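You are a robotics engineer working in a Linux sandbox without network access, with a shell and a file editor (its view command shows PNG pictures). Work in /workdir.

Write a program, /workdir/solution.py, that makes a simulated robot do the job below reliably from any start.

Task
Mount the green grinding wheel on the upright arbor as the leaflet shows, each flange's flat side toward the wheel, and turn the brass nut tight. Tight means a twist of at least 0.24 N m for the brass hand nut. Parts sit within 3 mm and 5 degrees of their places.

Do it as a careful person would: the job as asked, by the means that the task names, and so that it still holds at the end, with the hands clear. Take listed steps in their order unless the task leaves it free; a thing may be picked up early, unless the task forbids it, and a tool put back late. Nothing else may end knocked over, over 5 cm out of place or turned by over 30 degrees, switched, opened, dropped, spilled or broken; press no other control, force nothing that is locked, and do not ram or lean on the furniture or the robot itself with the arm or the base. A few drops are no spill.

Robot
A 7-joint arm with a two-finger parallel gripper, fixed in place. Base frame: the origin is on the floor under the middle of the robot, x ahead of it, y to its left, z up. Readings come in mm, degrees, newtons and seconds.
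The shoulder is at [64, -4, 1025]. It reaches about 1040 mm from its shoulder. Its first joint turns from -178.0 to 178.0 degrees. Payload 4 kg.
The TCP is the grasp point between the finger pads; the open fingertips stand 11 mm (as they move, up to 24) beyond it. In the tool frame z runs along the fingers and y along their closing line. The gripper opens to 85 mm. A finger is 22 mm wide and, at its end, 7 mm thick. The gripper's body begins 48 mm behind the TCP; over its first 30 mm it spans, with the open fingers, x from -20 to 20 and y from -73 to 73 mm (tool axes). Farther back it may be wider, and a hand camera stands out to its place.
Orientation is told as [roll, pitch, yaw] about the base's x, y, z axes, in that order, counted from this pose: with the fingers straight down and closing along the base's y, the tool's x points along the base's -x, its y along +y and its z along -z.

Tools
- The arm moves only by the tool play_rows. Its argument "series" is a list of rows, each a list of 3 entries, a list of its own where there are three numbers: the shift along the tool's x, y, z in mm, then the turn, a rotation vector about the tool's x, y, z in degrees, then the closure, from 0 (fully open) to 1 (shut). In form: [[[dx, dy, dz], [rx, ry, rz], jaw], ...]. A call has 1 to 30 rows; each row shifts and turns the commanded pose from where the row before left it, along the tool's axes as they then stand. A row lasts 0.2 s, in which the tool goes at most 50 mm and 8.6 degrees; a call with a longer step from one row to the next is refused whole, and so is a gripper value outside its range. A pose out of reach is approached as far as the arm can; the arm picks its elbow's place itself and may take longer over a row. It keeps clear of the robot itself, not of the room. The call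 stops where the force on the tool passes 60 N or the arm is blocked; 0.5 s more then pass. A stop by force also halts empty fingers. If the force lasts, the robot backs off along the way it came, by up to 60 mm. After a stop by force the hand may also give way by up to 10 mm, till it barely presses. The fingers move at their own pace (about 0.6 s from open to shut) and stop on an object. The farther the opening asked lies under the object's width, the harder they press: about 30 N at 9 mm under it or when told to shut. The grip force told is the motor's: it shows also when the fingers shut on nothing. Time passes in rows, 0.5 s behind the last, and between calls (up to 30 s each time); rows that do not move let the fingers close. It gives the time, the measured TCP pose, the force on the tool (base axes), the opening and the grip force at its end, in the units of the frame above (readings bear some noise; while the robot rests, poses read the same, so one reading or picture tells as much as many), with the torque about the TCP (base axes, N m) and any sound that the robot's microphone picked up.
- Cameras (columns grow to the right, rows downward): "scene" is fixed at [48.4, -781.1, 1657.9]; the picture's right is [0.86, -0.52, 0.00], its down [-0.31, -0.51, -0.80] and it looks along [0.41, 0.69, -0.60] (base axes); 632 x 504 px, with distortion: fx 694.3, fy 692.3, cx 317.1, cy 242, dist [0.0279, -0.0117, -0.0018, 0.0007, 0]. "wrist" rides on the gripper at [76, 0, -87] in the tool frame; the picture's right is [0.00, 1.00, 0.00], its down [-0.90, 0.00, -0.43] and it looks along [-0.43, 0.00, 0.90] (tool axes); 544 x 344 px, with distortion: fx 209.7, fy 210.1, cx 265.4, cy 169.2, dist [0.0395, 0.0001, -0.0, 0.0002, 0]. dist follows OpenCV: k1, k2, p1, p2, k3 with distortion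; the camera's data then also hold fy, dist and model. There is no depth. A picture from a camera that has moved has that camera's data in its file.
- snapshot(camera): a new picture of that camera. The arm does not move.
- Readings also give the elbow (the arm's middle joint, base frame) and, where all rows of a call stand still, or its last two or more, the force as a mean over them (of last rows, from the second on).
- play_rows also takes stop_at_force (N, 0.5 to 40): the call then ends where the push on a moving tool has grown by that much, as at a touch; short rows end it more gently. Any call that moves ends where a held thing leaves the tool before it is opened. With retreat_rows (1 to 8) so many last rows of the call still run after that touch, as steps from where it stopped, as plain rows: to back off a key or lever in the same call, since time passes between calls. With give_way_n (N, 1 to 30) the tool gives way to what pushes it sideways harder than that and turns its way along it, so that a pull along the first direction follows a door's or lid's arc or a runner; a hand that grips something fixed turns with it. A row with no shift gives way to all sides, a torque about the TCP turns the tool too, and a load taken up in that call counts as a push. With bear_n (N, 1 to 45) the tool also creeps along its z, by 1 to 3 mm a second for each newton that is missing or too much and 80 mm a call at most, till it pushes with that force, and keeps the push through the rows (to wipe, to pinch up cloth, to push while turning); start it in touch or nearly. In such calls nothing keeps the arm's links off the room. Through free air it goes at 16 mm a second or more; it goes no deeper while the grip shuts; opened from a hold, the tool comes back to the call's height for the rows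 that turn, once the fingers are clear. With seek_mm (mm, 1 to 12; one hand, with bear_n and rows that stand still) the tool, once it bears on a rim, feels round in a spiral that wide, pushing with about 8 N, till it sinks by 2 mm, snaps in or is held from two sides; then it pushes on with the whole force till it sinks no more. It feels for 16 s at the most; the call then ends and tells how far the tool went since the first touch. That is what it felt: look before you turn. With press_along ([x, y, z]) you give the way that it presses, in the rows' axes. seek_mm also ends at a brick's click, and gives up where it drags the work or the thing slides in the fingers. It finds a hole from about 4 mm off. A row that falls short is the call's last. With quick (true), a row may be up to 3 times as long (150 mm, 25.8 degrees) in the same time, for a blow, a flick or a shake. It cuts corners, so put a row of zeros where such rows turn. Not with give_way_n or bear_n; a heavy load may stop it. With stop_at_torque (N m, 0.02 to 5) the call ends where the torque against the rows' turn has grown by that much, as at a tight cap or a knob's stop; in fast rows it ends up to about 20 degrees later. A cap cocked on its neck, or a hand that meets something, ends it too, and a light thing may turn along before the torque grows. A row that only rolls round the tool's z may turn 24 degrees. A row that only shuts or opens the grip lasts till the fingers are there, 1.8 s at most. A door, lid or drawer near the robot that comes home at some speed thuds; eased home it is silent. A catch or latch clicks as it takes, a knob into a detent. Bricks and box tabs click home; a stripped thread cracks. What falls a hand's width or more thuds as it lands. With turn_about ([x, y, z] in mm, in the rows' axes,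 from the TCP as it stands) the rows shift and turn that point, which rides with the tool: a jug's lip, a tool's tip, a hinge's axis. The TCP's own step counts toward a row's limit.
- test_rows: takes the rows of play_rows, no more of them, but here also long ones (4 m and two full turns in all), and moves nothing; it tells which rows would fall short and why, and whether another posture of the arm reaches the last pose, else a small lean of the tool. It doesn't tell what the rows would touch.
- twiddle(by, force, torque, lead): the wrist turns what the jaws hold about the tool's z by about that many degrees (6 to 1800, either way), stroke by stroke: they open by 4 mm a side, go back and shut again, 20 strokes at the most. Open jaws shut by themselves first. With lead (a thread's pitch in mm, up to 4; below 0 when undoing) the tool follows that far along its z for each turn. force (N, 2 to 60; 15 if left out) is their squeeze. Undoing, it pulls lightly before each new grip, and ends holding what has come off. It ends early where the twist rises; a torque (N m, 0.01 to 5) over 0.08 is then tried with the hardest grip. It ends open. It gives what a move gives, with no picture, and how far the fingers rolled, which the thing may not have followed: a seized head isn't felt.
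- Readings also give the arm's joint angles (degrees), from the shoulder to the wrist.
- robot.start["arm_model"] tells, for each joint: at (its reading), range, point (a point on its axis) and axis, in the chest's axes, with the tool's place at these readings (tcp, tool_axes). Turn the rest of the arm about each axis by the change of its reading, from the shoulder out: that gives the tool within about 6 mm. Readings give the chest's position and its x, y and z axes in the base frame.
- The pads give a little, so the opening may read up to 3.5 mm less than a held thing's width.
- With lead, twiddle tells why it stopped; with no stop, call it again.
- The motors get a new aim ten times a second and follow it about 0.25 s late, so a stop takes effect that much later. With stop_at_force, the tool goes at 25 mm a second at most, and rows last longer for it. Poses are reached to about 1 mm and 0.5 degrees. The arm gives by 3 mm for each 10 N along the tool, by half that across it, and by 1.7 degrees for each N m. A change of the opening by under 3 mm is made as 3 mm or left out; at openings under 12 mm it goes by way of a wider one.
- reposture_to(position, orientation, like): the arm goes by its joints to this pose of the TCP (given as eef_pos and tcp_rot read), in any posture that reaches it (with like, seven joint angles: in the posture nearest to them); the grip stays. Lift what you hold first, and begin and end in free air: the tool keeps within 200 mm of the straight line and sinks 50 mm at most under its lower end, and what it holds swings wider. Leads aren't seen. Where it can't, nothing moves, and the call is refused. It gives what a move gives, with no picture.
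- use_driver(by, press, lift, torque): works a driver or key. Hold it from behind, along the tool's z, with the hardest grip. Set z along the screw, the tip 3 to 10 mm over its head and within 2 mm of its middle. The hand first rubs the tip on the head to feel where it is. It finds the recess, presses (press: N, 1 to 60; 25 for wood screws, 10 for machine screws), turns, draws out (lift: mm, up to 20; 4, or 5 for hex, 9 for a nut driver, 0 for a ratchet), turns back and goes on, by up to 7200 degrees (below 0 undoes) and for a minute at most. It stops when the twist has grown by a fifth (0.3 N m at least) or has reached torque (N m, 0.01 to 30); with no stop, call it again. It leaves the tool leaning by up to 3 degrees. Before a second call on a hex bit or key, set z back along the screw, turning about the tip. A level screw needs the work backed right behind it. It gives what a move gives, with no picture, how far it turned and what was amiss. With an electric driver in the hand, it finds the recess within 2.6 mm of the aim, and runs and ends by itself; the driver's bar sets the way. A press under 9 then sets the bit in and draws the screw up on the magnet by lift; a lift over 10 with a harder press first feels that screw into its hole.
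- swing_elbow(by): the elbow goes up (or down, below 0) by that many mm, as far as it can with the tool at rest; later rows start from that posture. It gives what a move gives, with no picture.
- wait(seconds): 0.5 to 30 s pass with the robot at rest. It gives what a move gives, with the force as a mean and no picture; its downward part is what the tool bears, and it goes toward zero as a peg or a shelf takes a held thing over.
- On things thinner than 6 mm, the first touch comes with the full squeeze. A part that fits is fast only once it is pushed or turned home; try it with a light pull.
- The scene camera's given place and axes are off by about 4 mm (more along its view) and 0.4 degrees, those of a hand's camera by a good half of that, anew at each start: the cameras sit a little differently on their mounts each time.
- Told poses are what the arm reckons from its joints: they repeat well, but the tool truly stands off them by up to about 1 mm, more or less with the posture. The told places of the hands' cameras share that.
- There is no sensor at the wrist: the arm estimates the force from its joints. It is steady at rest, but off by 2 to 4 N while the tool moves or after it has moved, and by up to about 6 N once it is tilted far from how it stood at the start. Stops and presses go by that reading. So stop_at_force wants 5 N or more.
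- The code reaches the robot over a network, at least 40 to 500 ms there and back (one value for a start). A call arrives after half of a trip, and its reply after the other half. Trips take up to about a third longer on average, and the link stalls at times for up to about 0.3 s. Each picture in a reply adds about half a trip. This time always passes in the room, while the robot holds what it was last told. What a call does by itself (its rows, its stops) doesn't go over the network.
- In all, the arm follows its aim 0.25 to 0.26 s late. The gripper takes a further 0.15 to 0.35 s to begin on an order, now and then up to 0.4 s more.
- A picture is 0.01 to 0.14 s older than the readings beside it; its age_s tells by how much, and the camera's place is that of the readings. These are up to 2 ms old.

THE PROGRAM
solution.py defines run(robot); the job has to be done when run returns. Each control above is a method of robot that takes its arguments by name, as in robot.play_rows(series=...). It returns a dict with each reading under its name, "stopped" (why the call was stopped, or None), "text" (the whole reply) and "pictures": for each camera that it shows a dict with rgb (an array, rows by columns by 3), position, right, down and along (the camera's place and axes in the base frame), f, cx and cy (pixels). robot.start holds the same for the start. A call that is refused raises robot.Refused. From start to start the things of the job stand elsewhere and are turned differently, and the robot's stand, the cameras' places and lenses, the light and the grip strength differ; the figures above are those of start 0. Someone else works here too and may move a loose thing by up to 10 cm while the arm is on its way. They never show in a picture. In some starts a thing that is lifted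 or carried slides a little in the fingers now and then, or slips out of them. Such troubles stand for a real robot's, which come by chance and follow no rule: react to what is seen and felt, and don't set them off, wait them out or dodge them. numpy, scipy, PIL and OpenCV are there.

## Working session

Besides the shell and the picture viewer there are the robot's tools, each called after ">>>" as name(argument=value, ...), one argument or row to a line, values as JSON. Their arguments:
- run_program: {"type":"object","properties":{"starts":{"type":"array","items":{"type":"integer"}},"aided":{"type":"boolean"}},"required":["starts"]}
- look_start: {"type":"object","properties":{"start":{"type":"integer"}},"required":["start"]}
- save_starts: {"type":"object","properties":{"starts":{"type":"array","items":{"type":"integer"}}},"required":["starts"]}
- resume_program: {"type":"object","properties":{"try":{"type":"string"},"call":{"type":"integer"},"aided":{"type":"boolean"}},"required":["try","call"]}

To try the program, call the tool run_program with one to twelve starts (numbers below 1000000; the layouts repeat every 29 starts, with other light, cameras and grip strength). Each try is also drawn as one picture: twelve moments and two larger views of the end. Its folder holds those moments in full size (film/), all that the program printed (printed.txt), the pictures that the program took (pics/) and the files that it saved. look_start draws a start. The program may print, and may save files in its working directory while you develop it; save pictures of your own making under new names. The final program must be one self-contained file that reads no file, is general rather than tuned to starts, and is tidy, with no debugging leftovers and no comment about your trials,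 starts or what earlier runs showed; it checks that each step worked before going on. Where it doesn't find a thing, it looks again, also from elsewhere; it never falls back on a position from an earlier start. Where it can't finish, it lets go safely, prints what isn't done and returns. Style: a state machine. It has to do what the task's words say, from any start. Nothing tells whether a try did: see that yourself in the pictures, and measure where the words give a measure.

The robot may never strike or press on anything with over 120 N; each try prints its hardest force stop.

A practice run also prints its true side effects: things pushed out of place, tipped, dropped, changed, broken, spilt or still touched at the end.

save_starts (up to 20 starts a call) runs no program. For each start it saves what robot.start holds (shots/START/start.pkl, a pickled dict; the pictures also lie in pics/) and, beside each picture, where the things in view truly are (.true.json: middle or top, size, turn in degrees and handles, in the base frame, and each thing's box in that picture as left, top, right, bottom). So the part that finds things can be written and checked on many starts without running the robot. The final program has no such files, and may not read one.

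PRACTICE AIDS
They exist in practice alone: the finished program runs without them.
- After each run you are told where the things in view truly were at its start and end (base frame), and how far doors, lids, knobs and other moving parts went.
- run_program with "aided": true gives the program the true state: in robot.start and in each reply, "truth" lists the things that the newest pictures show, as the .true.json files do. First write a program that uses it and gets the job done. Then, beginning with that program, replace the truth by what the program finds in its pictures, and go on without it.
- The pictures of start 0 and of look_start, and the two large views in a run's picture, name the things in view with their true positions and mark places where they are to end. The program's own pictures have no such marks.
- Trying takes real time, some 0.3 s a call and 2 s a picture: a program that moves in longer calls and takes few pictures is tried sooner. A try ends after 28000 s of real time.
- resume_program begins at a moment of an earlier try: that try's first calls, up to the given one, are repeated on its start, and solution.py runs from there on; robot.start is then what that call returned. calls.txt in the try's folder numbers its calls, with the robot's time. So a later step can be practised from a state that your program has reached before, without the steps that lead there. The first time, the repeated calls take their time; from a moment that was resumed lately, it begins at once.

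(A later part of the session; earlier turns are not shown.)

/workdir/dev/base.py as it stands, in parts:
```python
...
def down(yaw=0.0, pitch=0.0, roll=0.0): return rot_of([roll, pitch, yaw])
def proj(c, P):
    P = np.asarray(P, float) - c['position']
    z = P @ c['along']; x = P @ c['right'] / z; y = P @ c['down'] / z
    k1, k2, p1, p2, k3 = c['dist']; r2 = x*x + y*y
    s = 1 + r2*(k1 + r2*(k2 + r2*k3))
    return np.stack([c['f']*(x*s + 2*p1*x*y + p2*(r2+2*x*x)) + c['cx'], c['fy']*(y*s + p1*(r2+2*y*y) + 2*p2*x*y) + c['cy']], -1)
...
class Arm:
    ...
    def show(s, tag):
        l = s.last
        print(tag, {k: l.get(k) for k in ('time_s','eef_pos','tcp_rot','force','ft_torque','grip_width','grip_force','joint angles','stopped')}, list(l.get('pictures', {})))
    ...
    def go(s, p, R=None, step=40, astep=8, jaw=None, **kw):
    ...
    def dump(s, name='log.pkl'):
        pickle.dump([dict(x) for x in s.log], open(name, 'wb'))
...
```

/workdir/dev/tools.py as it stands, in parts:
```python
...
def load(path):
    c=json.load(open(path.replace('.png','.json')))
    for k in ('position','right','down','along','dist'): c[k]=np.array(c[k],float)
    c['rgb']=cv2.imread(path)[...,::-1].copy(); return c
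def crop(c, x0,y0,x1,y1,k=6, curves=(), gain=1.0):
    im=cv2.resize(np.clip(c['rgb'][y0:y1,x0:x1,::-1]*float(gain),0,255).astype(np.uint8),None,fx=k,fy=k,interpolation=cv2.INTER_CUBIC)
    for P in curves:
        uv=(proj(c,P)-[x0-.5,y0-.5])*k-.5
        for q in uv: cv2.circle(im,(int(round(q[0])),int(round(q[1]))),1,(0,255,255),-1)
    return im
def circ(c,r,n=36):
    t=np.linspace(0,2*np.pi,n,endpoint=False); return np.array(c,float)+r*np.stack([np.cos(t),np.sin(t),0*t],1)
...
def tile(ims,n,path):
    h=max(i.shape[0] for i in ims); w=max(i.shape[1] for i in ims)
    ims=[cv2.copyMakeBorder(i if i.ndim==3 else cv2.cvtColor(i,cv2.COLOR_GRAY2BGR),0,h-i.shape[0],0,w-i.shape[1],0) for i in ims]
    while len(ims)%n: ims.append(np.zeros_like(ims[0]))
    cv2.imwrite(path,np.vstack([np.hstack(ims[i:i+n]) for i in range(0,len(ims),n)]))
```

>>> run_program(
  starts=[0],
  aided=true,
)

```text
start 0: the program ran to its end; ended at 27 s after 19 calls; force stops 0; side effects: ar wheel is still touched; picture: runs/007_start0/film.png
truly, at the start (base frame, mm): wheel flange middle [691.0, 213.0, 746.0], turned -96.0 degrees; paper blotter middle [585.0, 100.0, 758.0], turned -90.0 degrees; reducing bush middle [724.0, 149.0, 749.0], turned 167.0 degrees; green grinding wheel middle [669.0, -155.0, 780.0], turned -85.0 degrees; paper blotter middle [585.0, 10.0, 758.0], turned -90.0 degrees; wheel flange middle [580.0, -75.0, 747.0], turned -1.0 degrees; brass hand nut middle [565.0, 172.0, 748.0], turned -93.0 degrees; blotter rest middle [585.0, 55.0, 751.0], turned -90.0 degrees; round wooden prop middle [669.0, -155.0, 755.0], turned -85.0 degrees
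truly, at the end (base frame, mm): wheel flange middle [691.0, 213.0, 746.0], turned -96.0 degrees; paper blotter middle [585.0, 100.0, 758.0], turned -90.0 degrees; reducing bush middle [724.0, 149.0, 749.0], turned 167.0 degrees; green grinding wheel middle [677.0, -154.0, 880.0], turned -85.0 degrees; paper blotter middle [585.0, 10.0, 758.0], turned -90.0 degrees; wheel flange middle [580.0, -75.0, 747.0], turned -1.0 degrees; round wooden prop middle [670.0, -155.0, 755.0], turned -85.0 degrees; orange scrap tray middle [670.0, -325.0, 755.0], turned 0.0 degrees; blotter rest middle [585.0, 55.0, 751.0], turned -90.0 degrees; cracked bag bracket middle [790.0, -525.0, 765.0], turned -90.0 degrees
time_s': 7.6, 'eef_pos': [588.5, -155.0, 786.0], 'tcp_rot': [-68.1, 0.1, 90.2], 'force': [-0.5, 0.1, 0.5], 'ft_torque': [-0.26, -0.09, -0.13], 'grip_width': 36.5, 'grip_force': 0.1, 'joint angles': [-15.7, 67.5, 21.4, 132.9, -150.8, 93.7, 81.1], 'stopped': None} []
in {'time_s': 9.5, 'eef_pos': [619.0, -154.8, 785.9], 'tcp_rot': [-68.0, 0.1, 90.2], 'force': [-0.3, -0.7, 0.1], 'ft_torque': [-0.18, -0.1, -0.12], 'grip_width': 36.5, 'grip_force': 0.0, 'joint angles': [-13.7, 66.0, 20.6, 128.5, -152.8, 87.7, 78.4], 'stopped': None} []
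raised {'time_s': 11.2, 'eef_pos': [618.2, -155.0, 800.1], 'tcp_rot': [-75.8, 0.1, 90.0], 'force': [-0.8, -0.1, -1.0], 'ft_torque': [-0.23, -0.13, -0.24], 'grip_width': 36.8, 'grip_force': 0.5, 'joint angles': [-15.9, 70.6, 18.6, 128.6, -154.5, 99.5, 81.6], 'stopped': None} []
shut {'time_s': 12.5, 'eef_pos': [618.4, -154.9, 799.8], 'tcp_rot': [-75.8, 0.1, 90.1], 'force': [-0.3, 0.2, 0.3], 'ft_torque': [-0.28, -0.07, -0.17], 'grip_width': 20.0, 'grip_force': 29.6, 'joint angles': [-15.9, 70.6, 18.6, 128.6, -154.5, 99.4, 81.6], 'stopped': None} []
lift {'time_s': 14.2, 'eef_pos': [617.5, -155.0, 850.3], 'tcp_rot': [-75.8, 0.0, 90.1], 'force': [0.0, 0.0, -2.5], 'ft_torque': [-0.17, -0.05, -0.1], 'grip_width': 20.0, 'grip_force': 29.4, 'joint angles': [-15.3, 62.1, 20.6, 132.2, -151.8, 95.3, 79.6], 'stopped': None} []
level {'time_s': 15.7, 'eef_pos': [617.6, -155.4, 880.3], 'tcp_rot': [-90.1, 0.0, 90.0], 'force': [-0.8, 0.2, -3.3], 'ft_torque': [-0.09, 0.1, -0.29], 'grip_width': 20.0, 'grip_force': 29.7, 'joint angles': [-22.4, 69.3, 11.9, 130.1, -151.7, 112.0, 89.0], 'stopped': None} []
waited {'time_s': 26.4, 'eef_pos': [617.6, -155.1, 879.8], 'tcp_rot': [-90.0, 0.0, 90.0], 'force': [-0.8, 0.1, -3.2], 'ft_torque': [-0.09, 0.09, -0.25], 'grip_width': 20.0, 'grip_force': 29.8, 'joint angles': [-22.3, 69.3, 11.9, 130.2, -151.8, 111.9, 88.9], 'stopped': None} []
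{'name': 'wheel flange', 'centre': [691.0, 213.0, 746.0], 'size': [50.0, 50.0, 13.0], 'yaw': -96.0, 'tilt': 180, 'foot_top_z': [740.0, 753.0]}
{'name': 'green grinding wheel', 'centre': [677.0, -154.0, 880.0], 'size': [100.0, 100.0, 20.0], 'yaw': -85.0, 'tilt': 1, 'foot_top_z': [870.0, 891.0]}
{'name': 'wheel flange', 'centre': [580.0, -75.0, 747.0], 'size': [50.0, 50.0, 13.0], 'yaw': -1.0, 'tilt': 0, 'foot_top_z': [740.0, 753.0]}
{'name': 'round wooden prop', 'centre': [670.0, -155.0, 755.0], 'size': [58.0, 58.0, 30.0], 'yaw': -85.0, 'tilt': 0, 'foot_top_z': [740.0, 770.0]}
```

```bash
cd /workdir; python3 -c "
import sys; sys.path.insert(0,'dev')
from tools import *
fs=sorted(glob.glob('runs/007_start0/pics/*wrist.png'))[1:]
tile([crop(load(f),165,70,365,270,2,gain=1.3) for f in fs]+[crop(load(f),300,230,500,430,2,gain=1.5) for f in sorted(glob.glob('runs/007_start0/pics/*scene.png'))[1:]],4,'pics/m.png')
"
```

```text
(no output)
```

View /workdir/pics/m.png

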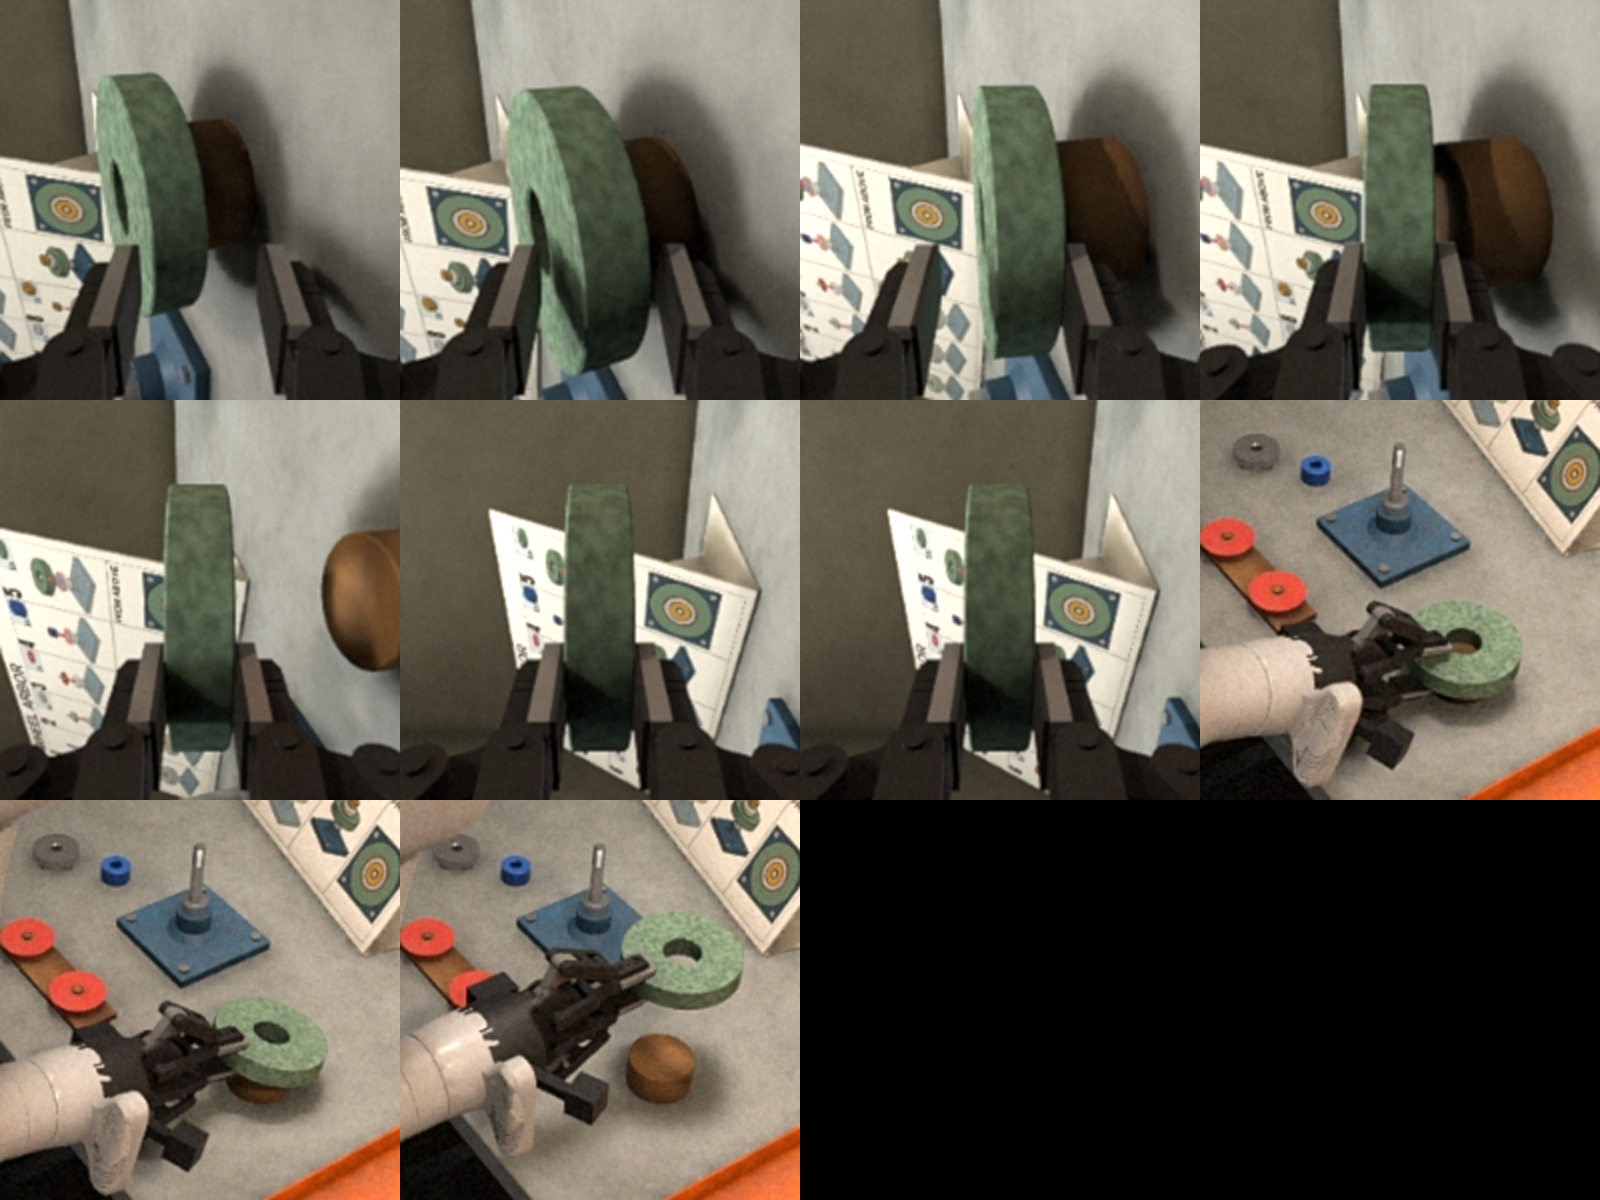

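```bash
cd /workdir; cat > dev/colstat.py <<'EOF'
from tools import *
np.set_printoptions(precision=2,suppress=True,linewidth=200)
def chroma(rgb):
    l=np.log(rgb.astype(np.float32)+4); return np.stack([l[...,0]-l[...,1],l[...,2]-l[...,1],l[...,1]],-1)
def samp(c,P):
    uv=proj(c,P).astype(np.float32)
    return cv2.remap(c['rgb'],uv[None,:,0],uv[None,:,1],cv2.INTER_LINEAR)[0]
S={}; arb={}
for i in range(29):
    s=pickle.load(open(f'/workdir/shots/{i}/start.pkl','rb'))
    c=s['pictures']['scene']
    x,y=np.meshgrid(np.arange(350,950,2.),np.arange(-350,550,2.),indexing='ij')
    uv=proj(c,np.stack([x,y,0*x+750],-1)).astype(np.float32)
    im=cv2.remap(c['rgb'],uv[...,0],uv[...,1],cv2.INTER_LINEAR)
    ch=chroma(im); m=im.min(-1)>45
    wb=np.median(ch[m],0)
    blue=((ch[...,1]-wb[1])-(ch[...,0]-wb[0])>0.35).astype(np.float32)*(im.max(-1)>15)
    sc=cv2.blur(blue,(55,55))*2-cv2.blur(blue,(71,71))
    k=np.unravel_index(sc.argmax(),sc.shape); arb[i]=(x[k],y[k])
    print(i,s['chest position'],s['joint angles'],wb,arb[i],sc.max().round(2))
    if i==26: continue
    for cam in ('scene','wrist'):
        c=s['pictures'][cam]
        w=np.median(chroma(samp(c,circ([*arb[i],740],95))),0)
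        S.setdefault('bench',[]).append(w)
        S.setdefault('base',[]).append(np.median(chroma(samp(c,circ([*arb[i],750],42))),0)-w)
        for t in json.load(open(f'/workdir/shots/{i}/pics/000_{cam}.true.json'))['things']:
            if 'box' in t and t['name'] not in('arbor leaflet','clamp plate','round wooden prop'):
                r=.35*min(t['size'][:2]) if 'rest' not in t['name'] else 8
                v=np.median(chroma(samp(c,circ([*t['centre'][:2],t['foot_top_z'][1] if 'rest' not in t['name'] else 746],r))),0)-w
                S.setdefault(t['name']+str(t['tilt']),[]).append(v)
for k,v in S.items(): print(k,len(v),*np.percentile(v,[5,20,50,80,95],axis=0).T)
pickle.dump(arb,open('/workdir/dev/arb.pkl','wb'))
EOF
cd dev; python3 colstat.py
```

```text
0 [-0.1, -0.1, 1024.8] [47.3, 34.3, 91.5, 93.0, -34.3, 88.4, -134.3] [ 0.07 -0.11  4.61] (np.float64(718.0), np.float64(24.0)) 1.22
1 [0.0, 0.0, 1024.8] [-41.2, 25.6, -69.5, 86.3, 24.0, 84.6, 151.3] [ 0.03 -0.09  4.72] (np.float64(584.0), np.float64(74.0)) 1.21
2 [-0.1, -0.0, 1024.7] [-38.8, 33.3, -74.7, 86.8, 32.2, 84.4, 143.4] [ 0.02 -0.08  4.73] (np.float64(566.0), np.float64(44.0)) 1.24
3 [-0.2, 0.0, 1024.8] [-41.1, 25.0, -68.9, 85.1, 23.3, 85.8, 152.3] [0.01 0.   4.76] (np.float64(638.0), np.float64(172.0)) 1.23
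4 [-0.0, -0.2, 1024.9] [-42.0, 24.7, -68.8, 84.1, 23.0, 86.7, 153.8] [ 0.08 -0.12  4.74] (np.float64(690.0), np.float64(176.0)) 1.18
5 [0.1, 0.2, 1024.9] [-38.6, 17.4, 7.2, 83.8, -2.2, 78.9, -134.2] [ 0.03 -0.09  4.57] (np.float64(680.0), np.float64(86.0)) 0.96
6 [0.0, 0.0, 1024.7] [60.2, 14.5, 1.9, 76.6, -0.5, 89.0, 121.6] [ 0.01 -0.09  4.49] (np.float64(578.0), np.float64(132.0)) 1.22
7 [-0.1, -0.0, 1024.7] [-26.1, 21.6, -62.7, 77.2, 19.1, 92.3, 145.9] [ 0.08 -0.11  4.42] (np.float64(678.0), np.float64(78.0)) 1.21
8 [0.0, -0.1, 1024.8] [4.6, 14.8, 39.6, 89.5, -9.6, 79.1, -144.3] [ 0.01 -0.04  4.7 ] (np.float64(676.0), np.float64(80.0)) 1.21
9 [-0.0, -0.0, 1024.8] [11.4, 12.6, 29.0, 85.9, -6.0, 83.1, -162.2] [ 0.1  -0.11  4.79] (np.float64(640.0), np.float64(220.0)) 0.9
10 [0.0, -0.1, 1024.8] [1.2, 11.4, 30.2, 80.3, -5.7, 89.8, -151.5] [-0.01 -0.05  4.74] (np.float64(592.0), np.float64(24.0)) 1.2
11 [-0.1, -0.0, 1024.8] [44.4, 14.2, -1.9, 80.9, 0.5, 84.9, 133.7] [ 0.01 -0.1   4.65] (np.float64(724.0), np.float64(124.0)) 1.21
12 [-0.0, 0.1, 1024.8] [41.9, 26.1, -1.5, 69.0, 0.7, 85.0, 136.7] [ 0.09 -0.09  4.51] (np.float64(720.0), np.float64(116.0)) 1.21
13 [0.1, -0.1, 1024.7] [41.0, 11.3, 1.4, 75.3, -0.3, 93.4, 140.4] [ 0.01 -0.1   4.75] (np.float64(634.0), np.float64(122.0)) 1.22
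14 [-0.1, 0.0, 1024.8] [17.0, 1.5, -12.4, 90.0, 0.4, 88.5, 150.6] [ 0.05 -0.1   4.72] (np.float64(690.0), np.float64(82.0)) 1.23
15 [0.0, 0.2, 1024.8] [51.0, 14.4, 2.3, 79.0, -0.6, 86.6, 131.3] [-0.01 -0.08  4.68] (np.float64(580.0), np.float64(22.0)) 1.22
16 [0.3, 0.0, 1024.7] [2.7, 13.8, 38.1, 86.0, -8.5, 83.2, -144.3] [ 0.1  -0.16  4.74] (np.float64(676.0), np.float64(170.0)) 1.22
17 [0.1, -0.0, 1024.9] [43.4, 26.0, -1.1, 65.7, 0.5, 88.3, 135.6] [ 0.06 -0.15  4.49] (np.float64(690.0), np.float64(84.0)) 1.19
18 [0.2, 0.2, 1024.7] [43.5, 13.9, -0.3, 79.7, 0.1, 86.5, 136.2] [ 0.05 -0.1   4.5 ] (np.float64(684.0), np.float64(240.0)) 1.2
19 [0.0, -0.2, 1025.0] [-16.3, 26.5, 29.2, 72.3, -12.7, 84.3, -135.9] [ 0.03 -0.09  4.72] (np.float64(726.0), np.float64(120.0)) 1.24
20 [0.1, -0.1, 1024.9] [-14.4, 19.3, -51.5, 88.4, 15.1, 79.7, 141.8] [ 0.06 -0.08  4.6 ] (np.float64(666.0), np.float64(134.0)) 1.18
21 [0.0, -0.2, 1024.8] [45.2, 33.3, 90.9, 91.7, -33.3, 88.9, -133.2] [ 0.06 -0.1   4.72] (np.float64(636.0), np.float64(224.0)) 1.24
22 [0.0, 0.2, 1024.8] [67.0, 13.7, -0.9, 80.9, 0.2, 85.4, 112.1] [ 0.02 -0.07  4.69] (np.float64(636.0), np.float64(178.0)) 1.21
23 [0.0, 0.0, 1024.9] [-31.4, 23.5, -67.8, 78.9, 21.7, 91.7, 146.1] [ 0.02 -0.08  4.51] (np.float64(678.0), np.float64(24.0)) 1.2
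24 [-0.2, -0.1, 1024.7] [12.2, 13.0, 36.4, 81.6, -7.7, 87.9, -156.2] [ 0.04 -0.11  4.76] (np.float64(578.0), np.float64(48.0)) 1.17
25 [0.1, -0.1, 1024.8] [40.2, 2.2, -2.9, 89.8, 0.1, 87.9, 136.9] [ 0.06 -0.12  4.51] (np.float64(632.0), np.float64(26.0)) 1.21
26 [0.1, 0.1, 1024.9] [37.7, 13.5, -2.4, 75.6, 0.5, 91.0, 139.9] [ 0.03 -0.09  4.55] (np.float64(586.0), np.float64(134.0)) 1.18
27 [0.0, 0.1, 1024.7] [-113.8, -26.9, -72.3, 87.6, -26.0, 100.1, -141.4] [ 0.06 -0.05  4.68] (np.float64(622.0), np.float64(170.0)) 1.22
28 [-0.1, 0.0, 1024.8] [40.6, 26.2, -1.8, 70.8, 0.8, 83.0, 137.6] [ 0.03 -0.11  4.64] (np.float64(634.0), np.float64(182.0)) 1.2
bench 56 [-0.01  0.01  0.04  0.07  0.09] [-0.15 -0.11 -0.09 -0.07 -0.04] [4.49 4.64 4.77 4.88 4.97]
base 56 [-0.26 -0.26 -0.24 -0.22 -0.03] [0.05 0.2  0.21 0.22 0.22] [-1.19 -0.36 -0.34 -0.31 -0.27]
wheel flange180 55 [0.   0.01 0.01 0.02 0.03] [-0.    0.    0.01  0.02  0.04] [-0.93 -0.53 -0.38 -0.21  0.09]
paper blotter0 112 [0.45 0.86 0.91 0.94 0.96] [-0.16 -0.13 -0.12 -0.11 -0.08] [-0.85 -0.67 -0.6  -0.52 -0.45]
reducing bush0 53 [-0.49 -0.43 -0.36 -0.23 -0.02] [0.01 0.44 0.5  0.54 0.58] [-0.68 -0.45 -0.27 -0.17  0.01]
green grinding wheel0 55 [-0.17 -0.17 -0.17 -0.16 -0.06] [-0.14 -0.13 -0.13 -0.12 -0.11] [-0.18  0.    0.04  0.08  0.13]
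wheel flange0 56 [0.   0.01 0.01 0.02 0.02] [-0.    0.    0.01  0.02  0.03] [-0.61 -0.47 -0.26 -0.12 -0.01]
brass hand nut0 53 [0.03 0.21 0.25 0.27 0.28] [-0.95 -0.84 -0.73 -0.6  -0.04] [-0.69 -0.53 -0.26 -0.07  0.28]
blotter rest0 36 [0.31 0.32 0.33 0.35 0.79] [-0.4  -0.36 -0.33 -0.31 -0.26] [-0.96 -0.6  -0.47 -0.39 -0.32]
orange scrap tray0 24 [-0.01  0.6   0.63  0.65  0.65] [-0.55 -0.53 -0.47 -0.44  0.06] [-3.35 -0.36 -0.26 -0.17 -0.14]
```

```bash
cd /workdir; cat > dev/e5.py <<'EOF'
def chroma(rgb):
    l=np.log(rgb.astype(np.float32)+4); return np.stack([l[...,0]-l[...,1],l[...,2]-l[...,1],l[...,1]],-1)
def coarse(c,x0,x1,y0,y1):
    x,y=np.meshgrid(np.arange(x0,x1,2.),np.arange(y0,y1,2.),indexing='ij')
    uv=proj(c,np.stack([x,y,0*x+750],-1)).astype(np.float32)
    im=cv2.remap(c['rgb'],uv[...,0],uv[...,1],cv2.INTER_LINEAR)
    ch=chroma(im); m=im.min(-1)>45
    wb=np.median(ch[m],0)
    blue=((ch[...,1]-wb[1])-(ch[...,0]-wb[0])>0.25).astype(np.float32)*(im.max(-1)>15)
    sc=cv2.blur(blue,(55,55))*2-cv2.blur(blue,(71,71))
    k=np.unravel_index(sc.argmax(),sc.shape); return np.array([x[k],y[k],0])
def run(robot):
    a = Arm(robot)
    A=coarse(robot.start['pictures']['scene'],350,950,-350,550)
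    def snap(tag,cam='wrist'):
        a.snap(cam); a.log[-1]=dict(a.log[-1],tag=tag,pose=dict(a.last))
    p=A+[-100,30,1040]; az=math.degrees(math.atan2(p[1],p[0]-60))
    a.go(a.p*[1,1,0]+[0,0,1130])
    a.last=robot.reposture_to(position=[460*math.cos(math.radians(az)),460*math.sin(math.radians(az)),1130],orientation=[0,0,180],like=[az,10,0,80,0,90,-az]); a.cp,a.cR=a.p,a.R; a.show('rep')
    a.go(p,down(180)); a.show('over'); snap('over')
    A=coarse(a.log[-1]['pictures']['wrist'],A[0]-100,A[0]+100,A[1]-100,A[1]+100); print(A)
    def view(yaw,tilt,z,back=0):
        R=down(yaw)@Rot.from_euler('y',tilt,degrees=True).as_matrix()
        p=A+[0,0,790]-R[:,2]*(z-790)-R[:,0]*back
        d=(yaw-view.yaw); 
        if abs(d)>150: a.go(a.cp,down(view.yaw+d/2))
        view.yaw=yaw
        a.go(p,R); snap(f'cal {yaw} {tilt} {z}'); a.show('cal')
    view.yaw=180
    view(180,0,900); view(180,-20,940); view(120,0,890); view(60,0,890); view(90,20,900); view(90,-20,900); view(240,0,890); view(300,0,890);view(270,20,900); view(270,-20,900); view(270,0,980)
    T={}
    for t in robot.start['truth']+[t for l in a.log for t in l.get('truth',[])]:
        if any(k in t['name'] for k in('wheel','paper','bush','nut')) and t['centre'][1]>A[1]-330: T[(t['name'],tuple(t['centre']))]=t
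    a.go(a.cp*[1,1,0]+[0,0,900],down(240))
    for k,t in sorted(T.items(),key=lambda k:k[0][1][1]):
        a.go([t['centre'][0],t['centre'][1],900],down(240)); snap('high '+t['name'])
        if np.hypot(*(A[:2]-t['centre'][:2]))>105:
            a.go([t['centre'][0],t['centre'][1],825],down(240)); snap('low '+t['name'])
            a.go([t['centre'][0],t['centre'][1],900],down(240))
    a.dump()
EOF
cat dev/base.py dev/e5.py > solution.py
```

```text
(no output)
```

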